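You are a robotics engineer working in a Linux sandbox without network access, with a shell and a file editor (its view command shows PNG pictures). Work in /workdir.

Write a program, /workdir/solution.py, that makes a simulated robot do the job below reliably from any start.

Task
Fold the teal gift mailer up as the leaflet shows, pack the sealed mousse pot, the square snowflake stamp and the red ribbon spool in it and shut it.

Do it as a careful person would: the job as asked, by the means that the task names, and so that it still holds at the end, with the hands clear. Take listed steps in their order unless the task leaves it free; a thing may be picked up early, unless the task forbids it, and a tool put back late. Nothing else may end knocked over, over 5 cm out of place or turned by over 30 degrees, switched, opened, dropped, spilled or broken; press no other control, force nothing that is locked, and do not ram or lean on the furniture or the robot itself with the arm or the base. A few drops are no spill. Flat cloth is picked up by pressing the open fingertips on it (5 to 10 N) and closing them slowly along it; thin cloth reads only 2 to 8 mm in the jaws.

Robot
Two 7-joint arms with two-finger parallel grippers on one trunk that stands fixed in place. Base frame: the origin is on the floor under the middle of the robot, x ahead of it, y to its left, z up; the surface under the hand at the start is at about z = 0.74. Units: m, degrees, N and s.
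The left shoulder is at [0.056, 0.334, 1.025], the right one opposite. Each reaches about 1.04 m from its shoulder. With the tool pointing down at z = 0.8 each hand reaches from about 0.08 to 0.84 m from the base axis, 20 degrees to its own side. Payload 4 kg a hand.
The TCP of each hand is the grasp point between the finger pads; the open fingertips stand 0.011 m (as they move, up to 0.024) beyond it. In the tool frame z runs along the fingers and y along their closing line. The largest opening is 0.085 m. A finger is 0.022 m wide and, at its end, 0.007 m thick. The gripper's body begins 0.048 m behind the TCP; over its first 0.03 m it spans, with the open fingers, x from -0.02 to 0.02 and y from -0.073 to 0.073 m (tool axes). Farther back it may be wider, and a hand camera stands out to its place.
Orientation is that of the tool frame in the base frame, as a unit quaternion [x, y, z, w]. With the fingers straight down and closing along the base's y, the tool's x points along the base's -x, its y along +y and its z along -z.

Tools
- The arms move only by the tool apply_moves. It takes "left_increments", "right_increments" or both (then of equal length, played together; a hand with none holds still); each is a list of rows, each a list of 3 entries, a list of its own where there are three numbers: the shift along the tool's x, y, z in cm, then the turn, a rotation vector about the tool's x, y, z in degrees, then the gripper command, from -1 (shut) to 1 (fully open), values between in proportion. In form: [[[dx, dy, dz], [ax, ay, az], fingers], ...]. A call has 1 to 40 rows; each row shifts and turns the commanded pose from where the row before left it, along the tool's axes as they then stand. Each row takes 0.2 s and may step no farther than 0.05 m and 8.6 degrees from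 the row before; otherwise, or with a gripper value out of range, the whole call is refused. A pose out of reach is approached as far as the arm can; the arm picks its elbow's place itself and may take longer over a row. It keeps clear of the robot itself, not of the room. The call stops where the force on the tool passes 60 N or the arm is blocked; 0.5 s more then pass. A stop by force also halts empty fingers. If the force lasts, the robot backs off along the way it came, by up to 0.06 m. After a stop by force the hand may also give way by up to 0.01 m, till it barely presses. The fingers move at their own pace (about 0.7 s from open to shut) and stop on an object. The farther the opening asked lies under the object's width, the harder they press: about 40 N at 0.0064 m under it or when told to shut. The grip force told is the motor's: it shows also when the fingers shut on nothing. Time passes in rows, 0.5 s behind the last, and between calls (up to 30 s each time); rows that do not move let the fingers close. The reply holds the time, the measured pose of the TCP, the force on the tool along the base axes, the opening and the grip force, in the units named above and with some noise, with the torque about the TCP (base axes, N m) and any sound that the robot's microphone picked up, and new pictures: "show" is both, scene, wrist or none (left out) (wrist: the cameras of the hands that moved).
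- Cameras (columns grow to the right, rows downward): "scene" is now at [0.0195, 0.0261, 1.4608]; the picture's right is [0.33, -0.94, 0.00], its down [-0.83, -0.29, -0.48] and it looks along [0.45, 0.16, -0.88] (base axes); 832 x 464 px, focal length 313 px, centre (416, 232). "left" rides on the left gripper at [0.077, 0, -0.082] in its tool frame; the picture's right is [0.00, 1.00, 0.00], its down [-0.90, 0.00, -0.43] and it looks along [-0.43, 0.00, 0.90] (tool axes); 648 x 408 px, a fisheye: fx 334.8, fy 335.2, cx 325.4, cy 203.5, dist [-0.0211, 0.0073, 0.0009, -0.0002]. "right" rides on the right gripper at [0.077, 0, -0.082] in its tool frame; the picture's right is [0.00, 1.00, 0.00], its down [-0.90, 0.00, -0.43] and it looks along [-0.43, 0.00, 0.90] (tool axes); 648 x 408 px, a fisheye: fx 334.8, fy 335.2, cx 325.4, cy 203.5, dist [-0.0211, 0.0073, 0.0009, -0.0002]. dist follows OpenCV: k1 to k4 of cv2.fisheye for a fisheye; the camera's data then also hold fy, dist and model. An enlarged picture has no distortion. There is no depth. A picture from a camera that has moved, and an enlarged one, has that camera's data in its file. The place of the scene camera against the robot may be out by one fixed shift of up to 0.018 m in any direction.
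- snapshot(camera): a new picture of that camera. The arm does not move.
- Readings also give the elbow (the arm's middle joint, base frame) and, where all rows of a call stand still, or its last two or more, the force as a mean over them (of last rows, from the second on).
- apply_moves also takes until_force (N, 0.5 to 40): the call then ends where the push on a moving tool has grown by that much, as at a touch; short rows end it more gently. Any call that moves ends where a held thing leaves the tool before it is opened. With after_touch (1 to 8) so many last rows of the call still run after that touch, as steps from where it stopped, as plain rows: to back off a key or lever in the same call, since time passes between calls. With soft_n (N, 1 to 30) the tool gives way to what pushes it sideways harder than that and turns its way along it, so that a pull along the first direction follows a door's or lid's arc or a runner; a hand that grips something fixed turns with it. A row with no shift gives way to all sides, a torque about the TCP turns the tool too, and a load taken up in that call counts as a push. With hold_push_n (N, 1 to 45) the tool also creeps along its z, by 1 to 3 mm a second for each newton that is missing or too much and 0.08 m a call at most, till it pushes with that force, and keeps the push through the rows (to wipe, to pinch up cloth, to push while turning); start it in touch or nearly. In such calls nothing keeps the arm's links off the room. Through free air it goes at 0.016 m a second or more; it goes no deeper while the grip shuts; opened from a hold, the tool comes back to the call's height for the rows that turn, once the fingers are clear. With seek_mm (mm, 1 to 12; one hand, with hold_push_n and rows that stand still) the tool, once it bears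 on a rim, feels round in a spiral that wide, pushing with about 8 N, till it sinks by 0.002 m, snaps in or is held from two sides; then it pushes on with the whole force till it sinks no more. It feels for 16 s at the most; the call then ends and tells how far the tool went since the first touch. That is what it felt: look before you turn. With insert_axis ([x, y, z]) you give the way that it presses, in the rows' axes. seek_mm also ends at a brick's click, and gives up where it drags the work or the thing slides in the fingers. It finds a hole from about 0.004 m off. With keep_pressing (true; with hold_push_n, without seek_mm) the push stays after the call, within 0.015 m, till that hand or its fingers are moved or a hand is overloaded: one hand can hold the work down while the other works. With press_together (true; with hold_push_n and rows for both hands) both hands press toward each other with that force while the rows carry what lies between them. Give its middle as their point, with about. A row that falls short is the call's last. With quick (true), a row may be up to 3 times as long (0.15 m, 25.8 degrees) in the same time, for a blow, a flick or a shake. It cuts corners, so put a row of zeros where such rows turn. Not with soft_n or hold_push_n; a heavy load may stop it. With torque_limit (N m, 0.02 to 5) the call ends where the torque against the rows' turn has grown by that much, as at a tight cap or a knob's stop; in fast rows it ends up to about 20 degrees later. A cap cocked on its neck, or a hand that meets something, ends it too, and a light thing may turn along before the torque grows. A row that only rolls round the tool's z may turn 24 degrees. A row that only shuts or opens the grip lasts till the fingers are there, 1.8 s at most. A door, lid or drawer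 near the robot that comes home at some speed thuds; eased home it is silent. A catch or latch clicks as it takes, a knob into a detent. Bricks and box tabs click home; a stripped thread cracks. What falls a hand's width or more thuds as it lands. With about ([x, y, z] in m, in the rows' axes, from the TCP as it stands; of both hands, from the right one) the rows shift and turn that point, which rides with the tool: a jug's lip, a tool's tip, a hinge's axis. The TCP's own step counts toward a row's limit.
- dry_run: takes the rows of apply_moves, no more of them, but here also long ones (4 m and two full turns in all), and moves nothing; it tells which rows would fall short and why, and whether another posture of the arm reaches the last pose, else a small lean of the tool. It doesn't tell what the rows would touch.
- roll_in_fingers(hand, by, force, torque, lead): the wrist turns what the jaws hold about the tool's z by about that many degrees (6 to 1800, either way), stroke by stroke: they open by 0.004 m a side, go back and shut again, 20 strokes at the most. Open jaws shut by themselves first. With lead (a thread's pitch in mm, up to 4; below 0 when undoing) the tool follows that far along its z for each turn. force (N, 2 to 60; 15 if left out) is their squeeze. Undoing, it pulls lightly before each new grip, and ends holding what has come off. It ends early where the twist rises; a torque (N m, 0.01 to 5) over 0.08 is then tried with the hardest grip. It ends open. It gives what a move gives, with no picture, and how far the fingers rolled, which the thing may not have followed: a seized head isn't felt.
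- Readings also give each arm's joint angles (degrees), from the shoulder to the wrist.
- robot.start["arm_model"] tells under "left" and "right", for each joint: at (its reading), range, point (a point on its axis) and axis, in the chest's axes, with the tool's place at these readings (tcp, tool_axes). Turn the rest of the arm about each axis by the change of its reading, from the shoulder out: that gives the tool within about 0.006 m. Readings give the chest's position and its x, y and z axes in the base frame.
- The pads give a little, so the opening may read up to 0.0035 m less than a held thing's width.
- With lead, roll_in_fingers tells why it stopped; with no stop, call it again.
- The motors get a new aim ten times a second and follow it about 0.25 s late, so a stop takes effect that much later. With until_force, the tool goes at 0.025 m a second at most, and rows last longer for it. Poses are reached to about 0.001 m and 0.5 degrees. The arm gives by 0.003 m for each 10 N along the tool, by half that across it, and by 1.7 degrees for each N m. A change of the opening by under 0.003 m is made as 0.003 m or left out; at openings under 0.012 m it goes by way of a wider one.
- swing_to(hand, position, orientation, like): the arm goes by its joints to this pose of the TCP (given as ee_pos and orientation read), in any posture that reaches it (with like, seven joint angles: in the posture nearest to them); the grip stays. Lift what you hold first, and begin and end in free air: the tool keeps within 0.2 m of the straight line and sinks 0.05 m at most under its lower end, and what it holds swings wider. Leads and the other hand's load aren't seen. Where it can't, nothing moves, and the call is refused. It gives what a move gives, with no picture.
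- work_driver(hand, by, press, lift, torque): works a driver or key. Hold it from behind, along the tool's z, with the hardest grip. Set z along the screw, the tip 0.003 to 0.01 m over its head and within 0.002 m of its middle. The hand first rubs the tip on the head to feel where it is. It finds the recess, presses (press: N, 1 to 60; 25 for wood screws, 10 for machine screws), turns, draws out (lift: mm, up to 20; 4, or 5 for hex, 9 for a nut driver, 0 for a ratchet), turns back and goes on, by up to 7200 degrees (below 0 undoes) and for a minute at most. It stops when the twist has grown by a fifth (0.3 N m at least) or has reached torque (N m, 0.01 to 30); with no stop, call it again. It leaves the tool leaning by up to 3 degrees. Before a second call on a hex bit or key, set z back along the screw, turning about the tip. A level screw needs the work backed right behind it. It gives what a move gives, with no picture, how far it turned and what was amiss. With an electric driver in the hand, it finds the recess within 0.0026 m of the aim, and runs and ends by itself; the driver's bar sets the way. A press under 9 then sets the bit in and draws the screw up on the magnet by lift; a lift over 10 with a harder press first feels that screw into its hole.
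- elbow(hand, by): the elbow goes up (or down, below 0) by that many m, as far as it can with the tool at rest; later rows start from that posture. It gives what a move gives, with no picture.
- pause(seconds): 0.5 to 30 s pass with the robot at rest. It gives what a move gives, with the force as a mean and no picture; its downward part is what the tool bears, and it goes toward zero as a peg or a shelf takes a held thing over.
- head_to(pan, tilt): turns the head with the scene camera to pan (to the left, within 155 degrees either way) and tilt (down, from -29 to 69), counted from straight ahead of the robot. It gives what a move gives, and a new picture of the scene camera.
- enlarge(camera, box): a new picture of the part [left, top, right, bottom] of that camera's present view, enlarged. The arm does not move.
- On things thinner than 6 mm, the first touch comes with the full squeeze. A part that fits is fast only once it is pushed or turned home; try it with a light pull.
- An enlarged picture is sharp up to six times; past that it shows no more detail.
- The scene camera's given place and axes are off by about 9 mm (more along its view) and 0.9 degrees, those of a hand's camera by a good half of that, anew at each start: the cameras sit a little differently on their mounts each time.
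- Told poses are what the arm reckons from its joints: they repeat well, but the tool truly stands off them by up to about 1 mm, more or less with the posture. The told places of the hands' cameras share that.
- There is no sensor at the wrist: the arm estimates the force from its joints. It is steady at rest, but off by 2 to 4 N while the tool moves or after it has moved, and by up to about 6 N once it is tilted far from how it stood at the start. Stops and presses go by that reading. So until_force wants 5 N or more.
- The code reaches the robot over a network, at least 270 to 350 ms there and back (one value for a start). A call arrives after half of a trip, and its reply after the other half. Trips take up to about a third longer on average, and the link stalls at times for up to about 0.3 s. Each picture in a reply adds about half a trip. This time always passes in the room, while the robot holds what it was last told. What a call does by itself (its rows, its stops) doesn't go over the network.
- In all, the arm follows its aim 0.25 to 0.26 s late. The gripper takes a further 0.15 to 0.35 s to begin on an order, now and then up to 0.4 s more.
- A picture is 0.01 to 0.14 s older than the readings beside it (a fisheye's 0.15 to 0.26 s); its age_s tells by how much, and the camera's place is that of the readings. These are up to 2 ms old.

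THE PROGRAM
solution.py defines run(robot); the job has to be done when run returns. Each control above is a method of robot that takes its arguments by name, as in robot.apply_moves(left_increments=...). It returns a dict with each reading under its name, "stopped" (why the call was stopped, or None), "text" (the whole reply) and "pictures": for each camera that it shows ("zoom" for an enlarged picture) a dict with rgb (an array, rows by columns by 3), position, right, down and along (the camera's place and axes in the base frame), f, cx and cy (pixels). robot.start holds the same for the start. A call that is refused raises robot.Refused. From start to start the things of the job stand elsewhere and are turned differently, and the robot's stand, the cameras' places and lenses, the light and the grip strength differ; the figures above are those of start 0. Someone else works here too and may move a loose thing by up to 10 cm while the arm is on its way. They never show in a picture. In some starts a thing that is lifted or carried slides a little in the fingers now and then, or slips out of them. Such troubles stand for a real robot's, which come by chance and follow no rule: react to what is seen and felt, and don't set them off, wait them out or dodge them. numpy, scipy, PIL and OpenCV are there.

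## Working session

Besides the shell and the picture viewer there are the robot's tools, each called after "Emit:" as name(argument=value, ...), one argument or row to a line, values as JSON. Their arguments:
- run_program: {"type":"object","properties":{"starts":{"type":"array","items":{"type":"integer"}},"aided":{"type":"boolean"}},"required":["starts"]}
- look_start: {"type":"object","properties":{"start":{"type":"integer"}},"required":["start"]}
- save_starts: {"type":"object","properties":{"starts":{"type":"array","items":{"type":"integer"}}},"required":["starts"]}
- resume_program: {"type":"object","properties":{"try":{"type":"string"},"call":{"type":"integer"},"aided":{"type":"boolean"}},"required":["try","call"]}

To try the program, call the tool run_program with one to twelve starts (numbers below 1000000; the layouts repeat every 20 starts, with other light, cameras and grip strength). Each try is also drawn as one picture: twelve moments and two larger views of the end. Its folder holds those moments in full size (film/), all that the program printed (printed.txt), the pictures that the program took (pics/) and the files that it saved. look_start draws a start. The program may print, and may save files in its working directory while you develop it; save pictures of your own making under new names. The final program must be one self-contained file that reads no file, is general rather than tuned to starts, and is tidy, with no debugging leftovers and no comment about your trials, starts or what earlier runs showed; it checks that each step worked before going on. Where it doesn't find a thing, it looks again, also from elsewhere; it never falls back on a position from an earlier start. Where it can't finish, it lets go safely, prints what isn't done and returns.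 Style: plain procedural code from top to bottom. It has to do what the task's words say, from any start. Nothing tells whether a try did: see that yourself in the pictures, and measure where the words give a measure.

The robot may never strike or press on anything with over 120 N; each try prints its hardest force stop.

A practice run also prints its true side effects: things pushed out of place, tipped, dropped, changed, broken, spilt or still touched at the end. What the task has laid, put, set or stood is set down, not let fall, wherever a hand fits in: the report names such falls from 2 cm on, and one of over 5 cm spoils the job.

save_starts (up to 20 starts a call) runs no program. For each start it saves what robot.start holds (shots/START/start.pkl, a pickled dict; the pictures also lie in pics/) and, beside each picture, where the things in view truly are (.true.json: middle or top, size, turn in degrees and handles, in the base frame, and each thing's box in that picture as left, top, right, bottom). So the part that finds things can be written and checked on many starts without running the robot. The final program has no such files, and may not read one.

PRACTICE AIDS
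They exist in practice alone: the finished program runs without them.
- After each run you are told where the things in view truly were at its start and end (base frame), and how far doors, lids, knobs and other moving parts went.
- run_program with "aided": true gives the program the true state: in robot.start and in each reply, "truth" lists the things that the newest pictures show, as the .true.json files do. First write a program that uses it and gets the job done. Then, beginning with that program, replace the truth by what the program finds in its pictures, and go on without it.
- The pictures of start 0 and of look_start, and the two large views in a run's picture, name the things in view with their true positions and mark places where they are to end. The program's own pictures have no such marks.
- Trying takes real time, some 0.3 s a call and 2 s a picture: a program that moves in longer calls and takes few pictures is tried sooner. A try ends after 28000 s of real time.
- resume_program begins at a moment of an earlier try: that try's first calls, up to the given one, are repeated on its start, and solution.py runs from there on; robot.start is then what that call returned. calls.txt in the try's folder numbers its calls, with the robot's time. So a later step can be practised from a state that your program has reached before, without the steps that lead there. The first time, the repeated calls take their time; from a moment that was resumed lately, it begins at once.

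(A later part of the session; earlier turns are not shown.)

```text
truly, at the end (base frame, m): teal gift mailer left wall top middle [0.537, 0.237, 0.8], turned to 80.4 degrees (shut 90.0, open 0.0); teal gift mailer right wall top middle [0.537, 0.056, 0.8], turned to 84.7 degrees (shut 90.0, open 0.0); teal gift mailer right lid wing middle [0.537, 0.064, 0.776], turned to 89.0 degrees (shut 90.0, open 0.0); teal gift mailer left lid wing middle [0.537, 0.229, 0.776], turned to 89.7 degrees (shut 90.0, open 0.0); teal gift mailer left outer wall middle [0.537, 0.24, 0.771], turned to 89.6 degrees (shut 90.0, open 0.0); teal gift mailer right outer wall middle [0.537, 0.053, 0.771], turned to 89.5 degrees (shut 90.0, open 0.0); teal gift mailer left inner wall middle [0.537, 0.233, 0.772], turned to 98.8 degrees (shut 90.0, open 0.0); teal gift mailer right inner wall middle [0.537, 0.06, 0.772], turned to 94.5 degrees (shut 90.0, open 0.0); teal gift mailer lid middle [0.537, 0.146, 0.797], turned to 91.2 degrees (shut 90.0, open 0.0); teal gift mailer back wall middle [0.593, 0.146, 0.771], turned to 91.2 degrees (shut 90.0, open 0.0); teal gift mailer tuck flap middle [0.483, 0.146, 0.769], turned to 88.3 degrees (shut 90.0, open 0.0); teal gift mailer front wall middle [0.48, 0.146, 0.77], turned to 89.3 degrees (shut 90.0, open 0.0); mailer leaflet middle [0.83, 0.18, 0.873], turned -90.0 degrees; snowflake t-shirt middle [0.583, 0.68, 0.772], its own corners (two of the hem, then the upper outer ends) [[0.504, 0.675, 0.741], [0.576, 0.683, 0.741], [0.632, 0.581, 0.741], [0.528, 0.756, 0.741]], the middle of its top edge [0.667, 0.657, 0.745], 20% lying open
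truly, parts that move: teal gift mailer back wall turns from 90 (shut) to 0 (open) degrees: -0 at the start, -0 to 92.1 on the way, 91.2 at the end; teal gift mailer right front ear turns from 90 (shut) to 0 (open) degrees: -0 at the start, -12.4 to 156.7 on the way, 89.5 at the end; teal gift mailer front wall turns from 90 (shut) to 0 (open) degrees: 0 at the start, 0 to 140.8 on the way, 89.3 at the end; teal gift mailer right outer wall turns from 90 (shut) to 0 (open) degrees: -0 at the start, -0 to 90.5 on the way, 89.5 at the end; teal gift mailer right back ear turns from 90 (shut) to 0 (open) degrees: 0 at the start, -4.7 to 155.4 on the way, 89.5 at the end; teal gift mailer left outer wall turns from 90 (shut) to 0 (open) degrees: -0 at the start, -0 to 90.5 on the way, 89.6 at the end; teal gift mailer left back ear turns from 90 (shut) to 0 (open) degrees: 0 at the start, -1 to 158.1 on the way, 89.5 at the end; teal gift mailer lid turns from 90 (shut) to 0 (open) degrees: -0 at the start, -4.6 to 91.2 on the way, 91.2 at the end

start 37: the program ran to its end; ended at 716 s after 334 calls; force stops 0; side effects: none; picture: runs/060_start37/film.png
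truly, at the start (base frame, m): teal gift mailer middle [0.428, 0.195, 0.741], turned -52.0 degrees; sealed mousse pot middle [0.288, -0.094, 0.752], turned -78.0 degrees; teal gift mailer inside top [0.431, 0.197, 0.743], turned -52.0 degrees; square snowflake stamp middle [0.369, -0.135, 0.752], turned -126.0 degrees; red ribbon spool middle [0.497, -0.089, 0.751], turned -79.0 degrees; teal gift mailer back wall middle [0.496, 0.248, 0.741], turned to -0.0 degrees (shut 90.0, open 0.0); teal gift mailer lid middle [0.562, 0.299, 0.741], turned to -0.0 degrees (shut 90.0, open 0.0); teal gift mailer left back ear middle [0.424, 0.337, 0.741], turned to 0.0 degrees (shut 90.0, open 0.0); teal gift mailer left lid wing middle [0.499, 0.381, 0.741], turned to 0.0 degrees (shut 90.0, open 0.0); teal gift mailer left outer wall middle [0.353, 0.291, 0.741], turned to -0.0 degrees (shut 90.0, open 0.0); teal gift mailer right back ear middle [0.565, 0.156, 0.741], turned to 0.0 degrees (shut 90.0, open 0.0); teal gift mailer right lid wing middle [0.626, 0.219, 0.741], turned to 0.0 degrees (shut 90.0, open 0.0); teal gift mailer left wall top middle [0.333, 0.317, 0.741], turned to 0.0 degrees (shut 90.0, open 0.0); teal gift mailer right outer wall middle [0.504, 0.098, 0.741], turned to -0.0 degrees (shut 90.0, open 0.0); teal gift mailer front wall middle [0.361, 0.142, 0.741], turned to 0.0 degrees (shut 90.0, open 0.0); teal gift mailer tuck flap middle [0.625, 0.349, 0.741], turned to -0.0 degrees (shut 90.0, open 0.0)
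truly, at the end (base frame, m): teal gift mailer left wall top middle [0.534, 0.238, 0.8], turned to 81.1 degrees (shut 90.0, open 0.0); teal gift mailer right wall top middle [0.534, 0.057, 0.8], turned to 83.9 degrees (shut 90.0, open 0.0); teal gift mailer left lid wing middle [0.534, 0.23, 0.776], turned to 89.0 degrees (shut 90.0, open 0.0); teal gift mailer right lid wing middle [0.534, 0.065, 0.776], turned to 89.0 degrees (shut 90.0, open 0.0); teal gift mailer right outer wall middle [0.534, 0.054, 0.771], turned to 89.5 degrees (shut 90.0, open 0.0); teal gift mailer left outer wall middle [0.534, 0.241, 0.771], turned to 89.6 degrees (shut 90.0, open 0.0); teal gift mailer left inner wall middle [0.534, 0.234, 0.772], turned to 98.1 degrees (shut 90.0, open 0.0); teal gift mailer right inner wall middle [0.534, 0.061, 0.772], turned to 95.4 degrees (shut 90.0, open 0.0); teal gift mailer lid middle [0.534, 0.148, 0.797], turned to 91.2 degrees (shut 90.0, open 0.0); teal gift mailer back wall middle [0.59, 0.148, 0.771], turned to 91.2 degrees (shut 90.0, open 0.0); teal gift mailer front wall middle [0.477, 0.148, 0.77], turned to 89.3 degrees (shut 90.0, open 0.0); mailer leaflet middle [0.832, 0.24, 0.873], turned -95.0 degrees; snowflake t-shirt middle [0.583, 0.679, 0.772], its own corners (two of the hem, then the upper outer ends) [[0.504, 0.675, 0.741], [0.576, 0.683, 0.741], [0.632, 0.581, 0.741], [0.528, 0.756, 0.741]], the middle of its top edge [0.667, 0.656, 0.745], 20% lying open
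truly, parts that move: teal gift mailer back wall turns from 90 (shut) to 0 (open) degrees: -0 at the start, -0 to 92 on the way, 91.2 at the end; teal gift mailer lid turns from 90 (shut) to 0 (open) degrees: -0 at the start, -4.7 to 91.3 on the way, 91.2 at the end; teal gift mailer left back ear turns from 90 (shut) to 0 (open) degrees: 0 at the start, -1 to 159.5 on the way, 89.5 at the end; teal gift mailer left lid wing turns from 90 (shut) to 0 (open) degrees: 0 at the start, 0 to 152.6 on the way, 89 at the end; teal gift mailer left outer wall turns from 90 (shut) to 0 (open) degrees: -0 at the start, -0 to 90.5 on the way, 89.6 at the end; teal gift mailer right back ear turns from 90 (shut) to 0 (open) degrees: 0 at the start, -4.5 to 156.5 on the way, 89.5 at the end; teal gift mailer right lid wing turns from 90 (shut) to 0 (open) degrees: 0 at the start, 0 to 149 on the way, 89 at the end; teal gift mailer left wall top turns from 90 (shut) to 0 (open) degrees: 0 at the start, 0 to 99.2 on the way, 81.1 at the end
Starting anew on packing the mousse pot: stopped in row 2 (right hand): the held thing left the tool; the commanded pose is now the measured one

start 39: the program ran to its end; ended at 701 s after 320 calls; force stops 0; side effects: none; picture: runs/060_start39/film.png
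truly, at the start (base frame, m): teal gift mailer middle [0.446, 0.168, 0.741], turned -26.0 degrees; sealed mousse pot middle [0.327, -0.142, 0.752], turned -91.0 degrees; teal gift mailer inside top [0.447, 0.171, 0.743], turned -26.0 degrees; square snowflake stamp middle [0.4, -0.086, 0.752], turned -102.0 degrees; red ribbon spool middle [0.516, -0.089, 0.751], turned -114.0 degrees; teal gift mailer back wall middle [0.484, 0.244, 0.741], turned to -0.0 degrees (shut 90.0, open 0.0); teal gift mailer lid middle [0.521, 0.32, 0.741], turned to -0.0 degrees (shut 90.0, open 0.0); teal gift mailer right front ear middle [0.511, 0.041, 0.741], turned to -0.0 degrees (shut 90.0, open 0.0); teal gift mailer left back ear middle [0.38, 0.294, 0.741], turned to 0.0 degrees (shut 90.0, open 0.0); teal gift mailer right back ear middle [0.586, 0.192, 0.741], turned to 0.0 degrees (shut 90.0, open 0.0); teal gift mailer left lid wing middle [0.429, 0.366, 0.741], turned to 0.0 degrees (shut 90.0, open 0.0); teal gift mailer right lid wing middle [0.614, 0.275, 0.741], turned to 0.0 degrees (shut 90.0, open 0.0); teal gift mailer left outer wall middle [0.336, 0.222, 0.741], turned to -0.0 degrees (shut 90.0, open 0.0); teal gift mailer right outer wall middle [0.555, 0.113, 0.741], turned to -0.0 degrees (shut 90.0, open 0.0); teal gift mailer tuck flap middle [0.556, 0.391, 0.741], turned to -0.0 degrees (shut 90.0, open 0.0); teal gift mailer front wall middle [0.408, 0.091, 0.741], turned to 0.0 degrees (shut 90.0, open 0.0)
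truly, at the end (base frame, m): teal gift mailer left wall top middle [0.533, 0.235, 0.8], turned to 80.8 degrees (shut 90.0, open 0.0); teal gift mailer right wall top middle [0.523, 0.055, 0.8], turned to 86.4 degrees (shut 90.0, open 0.0); teal gift mailer left lid wing middle [0.533, 0.227, 0.776], turned to 89.5 degrees (shut 90.0, open 0.0); teal gift mailer left outer wall middle [0.533, 0.239, 0.771], turned to 89.6 degrees (shut 90.0, open 0.0); teal gift mailer left inner wall middle [0.533, 0.231, 0.772], turned to 98.4 degrees (shut 90.0, open 0.0); teal gift mailer right lid wing middle [0.524, 0.063, 0.776], turned to 89.0 degrees (shut 90.0, open 0.0); teal gift mailer right outer wall middle [0.523, 0.052, 0.771], turned to 89.5 degrees (shut 90.0, open 0.0); teal gift mailer right inner wall middle [0.523, 0.059, 0.771], turned to 92.9 degrees (shut 90.0, open 0.0); teal gift mailer lid middle [0.528, 0.145, 0.797], turned to 91.2 degrees (shut 90.0, open 0.0); teal gift mailer back wall middle [0.584, 0.142, 0.771], turned to 91.2 degrees (shut 90.0, open 0.0); teal gift mailer front wall middle [0.471, 0.148, 0.77], turned to 89.2 degrees (shut 90.0, open 0.0); mailer leaflet middle [0.832, 0.186, 0.873], turned -89.0 degrees; snowflake t-shirt middle [0.583, 0.68, 0.772], its own corners (two of the hem, then the upper outer ends) [[0.504, 0.675, 0.741], [0.576, 0.683, 0.741], [0.632, 0.581, 0.741], [0.528, 0.756, 0.741]], the middle of its top edge [0.667, 0.657, 0.745], 20% lying open
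truly, parts that move: teal gift mailer back wall turns from 90 (shut) to 0 (open) degrees: -0 at the start, -0 to 92.2 on the way, 91.2 at the end; teal gift mailer lid turns from 90 (shut) to 0 (open) degrees: -0 at the start, -4.7 to 91.2 on the way, 91.2 at the end; teal gift mailer right front ear turns from 90 (shut) to 0 (open) degrees: -0 at the start, -9.1 to 158.2 on the way, 89.5 at the end; teal gift mailer left back ear turns from 90 (shut) to 0 (open) degrees: 0 at the start, -1 to 158.6 on the way, 89.5 at the end; teal gift mailer right back ear turns from 90 (shut) to 0 (open) degrees: 0 at the start, -4.3 to 153.5 on the way, 89.5 at the end; teal gift mailer left lid wing turns from 90 (shut) to 0 (open) degrees: 0 at the start, 0 to 154.9 on the way, 89.5 at the end; teal gift mailer right lid wing turns from 90 (shut) to 0 (open) degrees: 0 at the start, 0 to 152.1 on the way, 89 at the end; teal gift mailer left outer wall turns from 90 (shut) to 0 (open) degrees: -0 at the start, -0 to 90.5 on the way, 89.6 at the end

start 23: the program ran to its end; ended at 804 s after 369 calls; force stops 0; side effects: none; picture: runs/060_start23/film.png
truly, at the start (base frame, m): teal gift mailer middle [0.549, 0.066, 0.741], turned 54.0 degrees; sealed mousse pot middle [0.375, -0.148, 0.752], turned -101.0 degrees; teal gift mailer inside top [0.546, 0.068, 0.743], turned 54.0 degrees; square snowflake stamp middle [0.524, -0.18, 0.752], turned -70.0 degrees; red ribbon spool middle [0.617, -0.166, 0.751], turned -97.0 degrees; teal gift mailer back wall middle [0.48, 0.116, 0.741], turned to -0.0 degrees (shut 90.0, open 0.0); teal gift mailer right back ear middle [0.549, 0.208, 0.741], turned to 0.0 degrees (shut 90.0, open 0.0);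 teal gift mailer right outer wall middle [0.621, 0.165, 0.741], turned to -0.0 degrees (shut 90.0, open 0.0); teal gift mailer lid middle [0.412, 0.165, 0.741], turned to -0.0 degrees (shut 90.0, open 0.0); teal gift mailer right lid wing middle [0.472, 0.249, 0.741], turned to 0.0 degrees (shut 90.0, open 0.0); teal gift mailer right wall top middle [0.64, 0.191, 0.741], turned to 0.0 degrees (shut 90.0, open 0.0); teal gift mailer front wall middle [0.619, 0.016, 0.741], turned to 0.0 degrees (shut 90.0, open 0.0); teal gift mailer right inner wall middle [0.659, 0.217, 0.741], turned to 0.0 degrees (shut 90.0, open 0.0); teal gift mailer left back ear middle [0.414, 0.022, 0.741], turned to 0.0 degrees (shut 90.0, open 0.0); teal gift mailer right front ear middle [0.685, 0.109, 0.741], turned to -0.0 degrees (shut 90.0, open 0.0); teal gift mailer left outer wall middle [0.478, -0.034, 0.741], turned to -0.0 degrees (shut 90.0, open 0.0)
truly, at the end (base frame, m): teal gift mailer left wall top middle [0.544, 0.223, 0.8], turned to 80.5 degrees (shut 90.0, open 0.0); teal gift mailer right wall top middle [0.533, 0.043, 0.8], turned to 84.6 degrees (shut 90.0, open 0.0); teal gift mailer left lid wing middle [0.544, 0.215, 0.776], turned to 89.7 degrees (shut 90.0, open 0.0); teal gift mailer right lid wing middle [0.534, 0.051, 0.776], turned to 89.0 degrees (shut 90.0, open 0.0); teal gift mailer left outer wall middle [0.544, 0.227, 0.771], turned to 89.6 degrees (shut 90.0, open 0.0); teal gift mailer right outer wall middle [0.533, 0.04, 0.771], turned to 89.5 degrees (shut 90.0, open 0.0); teal gift mailer left inner wall middle [0.543, 0.22, 0.772], turned to 98.7 degrees (shut 90.0, open 0.0); teal gift mailer right inner wall middle [0.533, 0.047, 0.772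], turned to 94.7 degrees (shut 90.0, open 0.0); teal gift mailer lid middle [0.539, 0.133, 0.797], turned to 91.3 degrees (shut 90.0, open 0.0); teal gift mailer back wall middle [0.594, 0.13, 0.771], turned to 91.1 degrees (shut 90.0, open 0.0); teal gift mailer front wall middle [0.482, 0.137, 0.77], turned to 89.3 degrees (shut 90.0, open 0.0); snowflake t-shirt middle [0.683, 0.63, 0.772], its own corners (two of the hem, then the upper outer ends) [[0.604, 0.625, 0.741], [0.676, 0.633, 0.741], [0.732, 0.531, 0.741], [0.628, 0.706, 0.741]], the middle of its top edge [0.767, 0.607, 0.745], 20% lying open; mailer leaflet middle [0.93, 0.13, 0.873], turned -90.0 degrees
truly, parts that move: teal gift mailer back wall turns from 90 (shut) to 0 (open) degrees: -0 at the start, -0 to 92 on the way, 91.1 at the end; teal gift mailer right back ear turns from 90 (shut) to 0 (open) degrees: 0 at the start, -4.3 to 155.3 on the way, 89.5 at the end; teal gift mailer right outer wall turns from 90 (shut) to 0 (open) degrees: -0 at the start, -0 to 90.5 on the way, 89.5 at the end; teal gift mailer lid turns from 90 (shut) to 0 (open) degrees: -0 at the start, -5.3 to 91.3 on the way, 91.3 at the end; teal gift mailer right lid wing turns from 90 (shut) to 0 (open) degrees: 0 at the start, 0 to 151.5 on the way, 89 at the end; teal gift mailer right wall top turns from 90 (shut) to 0 (open) degrees: 0 at the start, 0 to 86 on the way, 84.6 at the end; teal gift mailer front wall turns from 90 (shut) to 0 (open) degrees: 0 at the start, 0 to 139.6 on the way, 89.3 at the end; teal gift mailer right inner wall turns from 90 (shut) to 0 (open) degrees: 0 at the start, 0 to 121.6 on the way, 94.7 at the end
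Starting anew on packing the mousse pot: stopped in row 3 (right hand): the held thing left the tool; the commanded pose is now the measured one
Starting anew on packing the snowflake stamp: the snowflake stamp has moved

start 20: the program ran to its end; ended at 689 s after 322 calls; force stops 0; side effects: none; picture: runs/060_start20/film.png
truly, at the start (base frame, m): teal gift mailer middle [0.5, 0.276, 0.741], turned -126.0 degrees; sealed mousse pot middle [0.328, -0.098, 0.752], turned -55.0 degrees; teal gift mailer inside top [0.503, 0.274, 0.743], turned -126.0 degrees; square snowflake stamp middle [0.423, -0.084, 0.752], turned -82.0 degrees; red ribbon spool middle [0.553, -0.12, 0.751], turned -77.0 degrees; teal gift mailer front wall middle [0.431, 0.326, 0.741], turned to 0.0 degrees (shut 90.0, open 0.0); teal gift mailer right front ear middle [0.365, 0.232, 0.741], turned to -0.0 degrees (shut 90.0, open 0.0); teal gift mailer left front ear middle [0.498, 0.418, 0.741], turned to -0.0 degrees (shut 90.0, open 0.0); teal gift mailer right outer wall middle [0.429, 0.177, 0.741], turned to -0.0 degrees (shut 90.0, open 0.0); teal gift mailer left outer wall middle [0.571, 0.376, 0.741], turned to -0.0 degrees (shut 90.0, open 0.0); teal gift mailer back wall middle [0.57, 0.226, 0.741], turned to -0.0 degrees (shut 90.0, open 0.0); teal gift mailer right wall top middle [0.41, 0.15, 0.741], turned to 0.0 degrees (shut 90.0, open 0.0); teal gift mailer right inner wall middle [0.391, 0.124, 0.741], turned to 0.0 degrees (shut 90.0, open 0.0); teal gift mailer right lid wing middle [0.578, 0.093, 0.741], turned to 0.0 degrees (shut 90.0, open 0.0); teal gift mailer left wall top middle [0.59, 0.402, 0.741], turned to 0.0 degrees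 (shut 90.0, open 0.0); teal gift mailer right back ear middle [0.502, 0.134, 0.741], turned to 0.0 degrees (shut 90.0, open 0.0)
truly, at the end (base frame, m): teal gift mailer right wall top middle [0.541, 0.056, 0.8], turned to 80.5 degrees (shut 90.0, open 0.0); teal gift mailer left wall top middle [0.537, 0.236, 0.8], turned to 80.4 degrees (shut 90.0, open 0.0); teal gift mailer right lid wing middle [0.541, 0.064, 0.776], turned to 89.0 degrees (shut 90.0, open 0.0); teal gift mailer left lid wing middle [0.538, 0.228, 0.776], turned to 89.5 degrees (shut 90.0, open 0.0); teal gift mailer right outer wall middle [0.541, 0.053, 0.771], turned to 89.6 degrees (shut 90.0, open 0.0); teal gift mailer left outer wall middle [0.537, 0.24, 0.771], turned to 89.6 degrees (shut 90.0, open 0.0); teal gift mailer right inner wall middle [0.541, 0.06, 0.772], turned to 98.7 degrees (shut 90.0, open 0.0); teal gift mailer left inner wall middle [0.538, 0.233, 0.772], turned to 98.8 degrees (shut 90.0, open 0.0); teal gift mailer lid middle [0.539, 0.146, 0.797], turned to 91.2 degrees (shut 90.0, open 0.0); teal gift mailer back wall middle [0.595, 0.147, 0.771], turned to 91.2 degrees (shut 90.0, open 0.0); teal gift mailer front wall middle [0.482, 0.145, 0.77], turned to 89.2 degrees (shut 90.0, open 0.0); mailer leaflet middle [0.881, 0.144, 0.873], turned -94.0 degrees; snowflake t-shirt middle [0.633, 0.679, 0.772], its own corners (two of the hem, then the upper outer ends) [[0.554, 0.675, 0.741], [0.626, 0.683, 0.741], [0.682, 0.581, 0.741], [0.578, 0.756, 0.741]], the middle of its top edge [0.717, 0.656, 0.745], 20% lying open
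truly, parts that move: teal gift mailer front wall turns from 90 (shut) to 0 (open) degrees: 0 at the start, 0 to 138.7 on the way, 89.2 at the end; teal gift mailer right front ear turns from 90 (shut) to 0 (open) degrees: -0 at the start, -8.1 to 157.4 on the way, 89.5 at the end; teal gift mailer left front ear turns from 90 (shut) to 0 (open) degrees: -0 at the start, -8.1 to 163.1 on the way, 89.5 at the end; teal gift mailer right outer wall turns from 90 (shut) to 0 (open) degrees: -0 at the start, -0 to 90.5 on the way, 89.6 at the end; teal gift mailer left outer wall turns from 90 (shut) to 0 (open) degrees: -0 at the start, -0 to 90.4 on the way, 89.6 at the end; teal gift mailer back wall turns from 90 (shut) to 0 (open) degrees: -0 at the start, -0 to 92 on the way, 91.2 at the end; teal gift mailer right wall top turns from 90 (shut) to 0 (open) degrees: 0 at the start, 0 to 81.6 on the way, 80.5 at the end; teal gift mailer right inner wall turns from 90 (shut) to 0 (open) degrees: 0 at the start, 0 to 123.2 on the way, 98.7 at the end
Starting anew on packing the mousse pot: stopped in row 4 (right hand): the held thing left the tool; the commanded pose is now the measured one

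start 28: the program ran to its end; ended at 746 s after 324 calls; force stops 0; side effects: none; picture: runs/060_start28/film.png
truly, at the start (base frame, m): teal gift mailer middle [0.453, 0.334, 0.741], turned -105.0 degrees; sealed mousse pot middle [0.356, -0.072, 0.752], turned -73.0 degrees; teal gift mailer inside top [0.457, 0.333, 0.743], turned -105.0 degrees; square snowflake stamp middle [0.431, -0.074, 0.752], turned -76.0 degrees; red ribbon spool middle [0.567, -0.025, 0.751], turned -61.0 degrees; teal gift mailer left outer wall middle [0.485, 0.453, 0.741], turned to -0.0 degrees (shut 90.0, open 0.0); teal gift mailer left front ear middle [0.402, 0.467, 0.741], turned to -0.0 degrees (shut 90.0, open 0.0); teal gift mailer left wall top middle [0.493, 0.484, 0.741], turned to 0.0 degrees (shut 90.0, open 0.0); teal gift mailer right inner wall middle [0.404, 0.154, 0.741], turned to 0.0 degrees (shut 90.0, open 0.0); teal gift mailer left inner wall middle [0.502, 0.515, 0.741], turned to 0.0 degrees (shut 90.0, open 0.0); teal gift mailer left back ear middle [0.564, 0.423, 0.741], turned to 0.0 degrees (shut 90.0, open 0.0); teal gift mailer front wall middle [0.371, 0.357, 0.741], turned to 0.0 degrees (shut 90.0, open 0.0); teal gift mailer right wall top middle [0.412, 0.185, 0.741], turned to 0.0 degrees (shut 90.0, open 0.0); teal gift mailer back wall middle [0.535, 0.312, 0.741], turned to -0.0 degrees (shut 90.0, open 0.0); teal gift mailer right outer wall middle [0.421, 0.216, 0.741], turned to -0.0 degrees (shut 90.0, open 0.0); teal gift mailer left lid wing middle [0.644, 0.39, 0.741], turned to 0.0 degrees (shut 90.0, open 0.0)
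truly, at the end (base frame, m): teal gift mailer left wall top middle [0.532, 0.24, 0.8], turned to 80.9 degrees (shut 90.0, open 0.0); teal gift mailer right wall top middle [0.533, 0.059, 0.8], turned to 86.5 degrees (shut 90.0, open 0.0); teal gift mailer left lid wing middle [0.533, 0.231, 0.776], turned to 89.9 degrees (shut 90.0, open 0.0); teal gift mailer left outer wall middle [0.532, 0.243, 0.771], turned to 89.6 degrees (shut 90.0, open 0.0); teal gift mailer right lid wing middle [0.534, 0.067, 0.776], turned to 89.0 degrees (shut 90.0, open 0.0); teal gift mailer left inner wall middle [0.533, 0.236, 0.772], turned to 98.3 degrees (shut 90.0, open 0.0); teal gift mailer right outer wall middle [0.533, 0.056, 0.771], turned to 89.5 degrees (shut 90.0, open 0.0); teal gift mailer right inner wall middle [0.533, 0.063, 0.771], turned to 92.8 degrees (shut 90.0, open 0.0); teal gift mailer lid middle [0.533, 0.149, 0.797], turned to 91.2 degrees (shut 90.0, open 0.0); teal gift mailer back wall middle [0.589, 0.15, 0.771], turned to 91.2 degrees (shut 90.0, open 0.0); teal gift mailer front wall middle [0.476, 0.149, 0.77], turned to 89.2 degrees (shut 90.0, open 0.0); mailer leaflet middle [0.881, 0.238, 0.873], turned -89.0 degrees
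truly, parts that move: teal gift mailer left outer wall turns from 90 (shut) to 0 (open) degrees: -0 at the start, -0 to 90.5 on the way, 89.6 at the end; teal gift mailer left front ear turns from 90 (shut) to 0 (open) degrees: -0 at the start, -8.2 to 162.6 on the way, 89.5 at the end; teal gift mailer left wall top turns from 90 (shut) to 0 (open) degrees: 0 at the start, 0 to 99.2 on the way, 80.9 at the end; teal gift mailer right inner wall turns from 90 (shut) to 0 (open) degrees: 0 at the start, 0 to 119.8 on the way, 92.8 at the end; teal gift mailer left inner wall turns from 90 (shut) to 0 (open) degrees: 0 at the start, 0 to 106.4 on the way, 98.3 at the end; teal gift mailer left back ear turns from 90 (shut) to 0 (open) degrees: 0 at the start, -1 to 157.9 on the way, 89.5 at the end; teal gift mailer front wall turns from 90 (shut) to 0 (open) degrees: 0 at the start, 0 to 138.8 on the way, 89.2 at the end; teal gift mailer right wall top turns from 90 (shut) to 0 (open) degrees: 0 at the start, 0 to 87.9 on the way, 86.5 at the end

start 31: the program ran to its end; ended at 729 s after 350 calls; force stops 0; side effects: none; picture: runs/060_start31/film.png
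truly, at the start (base frame, m): teal gift mailer middle [0.501, 0.08, 0.741], turned -137.0 degrees; sealed mousse pot middle [0.426, -0.239, 0.752], turned -80.0 degrees; teal gift mailer inside top [0.504, 0.077, 0.743], turned -137.0 degrees; square snowflake stamp middle [0.538, -0.203, 0.752], turned -69.0 degrees; red ribbon spool middle [0.67, -0.24, 0.751], turned -97.0 degrees; teal gift mailer left front ear middle [0.527, 0.22, 0.741], turned to -0.0 degrees (shut 90.0, open 0.0); teal gift mailer left outer wall middle [0.591, 0.164, 0.741], turned to -0.0 degrees (shut 90.0, open 0.0); teal gift mailer front wall middle [0.443, 0.142, 0.741], turned to 0.0 degrees (shut 90.0, open 0.0); teal gift mailer right lid wing middle [0.542, -0.115, 0.741], turned to 0.0 degrees (shut 90.0, open 0.0); teal gift mailer left wall top middle [0.614, 0.186, 0.741], turned to 0.0 degrees (shut 90.0, open 0.0); teal gift mailer left inner wall middle [0.637, 0.207, 0.741], turned to 0.0 degrees (shut 90.0, open 0.0); teal gift mailer left back ear middle [0.642, 0.097, 0.741], turned to 0.0 degrees (shut 90.0, open 0.0); teal gift mailer back wall middle [0.56, 0.017, 0.741], turned to -0.0 degrees (shut 90.0, open 0.0); teal gift mailer tuck flap middle [0.672, -0.102, 0.741], turned to -0.0 degrees (shut 90.0, open 0.0); teal gift mailer right front ear middle [0.36, 0.063, 0.741], turned to -0.0 degrees (shut 90.0, open 0.0); teal gift mailer right outer wall middle [0.412, -0.004, 0.741], turned to -0.0 degrees (shut 90.0, open 0.0)
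truly, at the end (base frame, m): teal gift mailer left wall top middle [0.542, 0.213, 0.8], turned to 80.9 degrees (shut 90.0, open 0.0); teal gift mailer right wall top middle [0.54, 0.033, 0.8], turned to 84.4 degrees (shut 90.0, open 0.0); teal gift mailer left lid wing middle [0.543, 0.205, 0.776], turned to 89.8 degrees (shut 90.0, open 0.0); teal gift mailer left outer wall middle [0.542, 0.216, 0.771], turned to 89.6 degrees (shut 90.0, open 0.0); teal gift mailer right lid wing middle [0.541, 0.04, 0.776], turned to 89.0 degrees (shut 90.0, open 0.0); teal gift mailer left inner wall middle [0.542, 0.209, 0.772], turned to 98.3 degrees (shut 90.0, open 0.0); teal gift mailer right outer wall middle [0.54, 0.029, 0.771], turned to 89.5 degrees (shut 90.0, open 0.0); teal gift mailer right inner wall middle [0.54, 0.036, 0.772], turned to 94.8 degrees (shut 90.0, open 0.0); teal gift mailer lid middle [0.542, 0.123, 0.797], turned to 91.3 degrees (shut 90.0, open 0.0); teal gift mailer back wall middle [0.597, 0.122, 0.771], turned to 91.1 degrees (shut 90.0, open 0.0); teal gift mailer front wall middle [0.484, 0.123, 0.77], turned to 89.3 degrees (shut 90.0, open 0.0); snowflake t-shirt middle [0.733, 0.58, 0.772], its own corners (two of the hem, then the upper outer ends) [[0.654, 0.575, 0.741], [0.726, 0.583, 0.741], [0.782, 0.481, 0.741], [0.678, 0.656, 0.741]], the middle of its top edge [0.817, 0.557, 0.745], 20% lying open
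truly, parts that move: teal gift mailer left front ear turns from 90 (shut) to 0 (open) degrees: -0 at the start, -6.8 to 163.4 on the way, 89.5 at the end; teal gift mailer left outer wall turns from 90 (shut) to 0 (open) degrees: -0 at the start, -0 to 90.5 on the way, 89.6 at the end; teal gift mailer front wall turns from 90 (shut) to 0 (open) degrees: 0 at the start, 0 to 138.1 on the way, 89.3 at the end; teal gift mailer right lid wing turns from 90 (shut) to 0 (open) degrees: 0 at the start, 0 to 150.2 on the way, 89 at the end; teal gift mailer left wall top turns from 90 (shut) to 0 (open) degrees: 0 at the start, 0 to 99.2 on the way, 80.9 at the end; teal gift mailer left inner wall turns from 90 (shut) to 0 (open) degrees: 0 at the start, 0 to 109.3 on the way, 98.3 at the end; teal gift mailer left back ear turns from 90 (shut) to 0 (open) degrees: 0 at the start, -1 to 158 on the way, 89.5 at the end; teal gift mailer back wall turns from 90 (shut) to 0 (open) degrees: -0 at the start, -0 to 91.9 on the way, 91.1 at the end
Starting anew on packing the snowflake stamp: the snowflake stamp has moved
```

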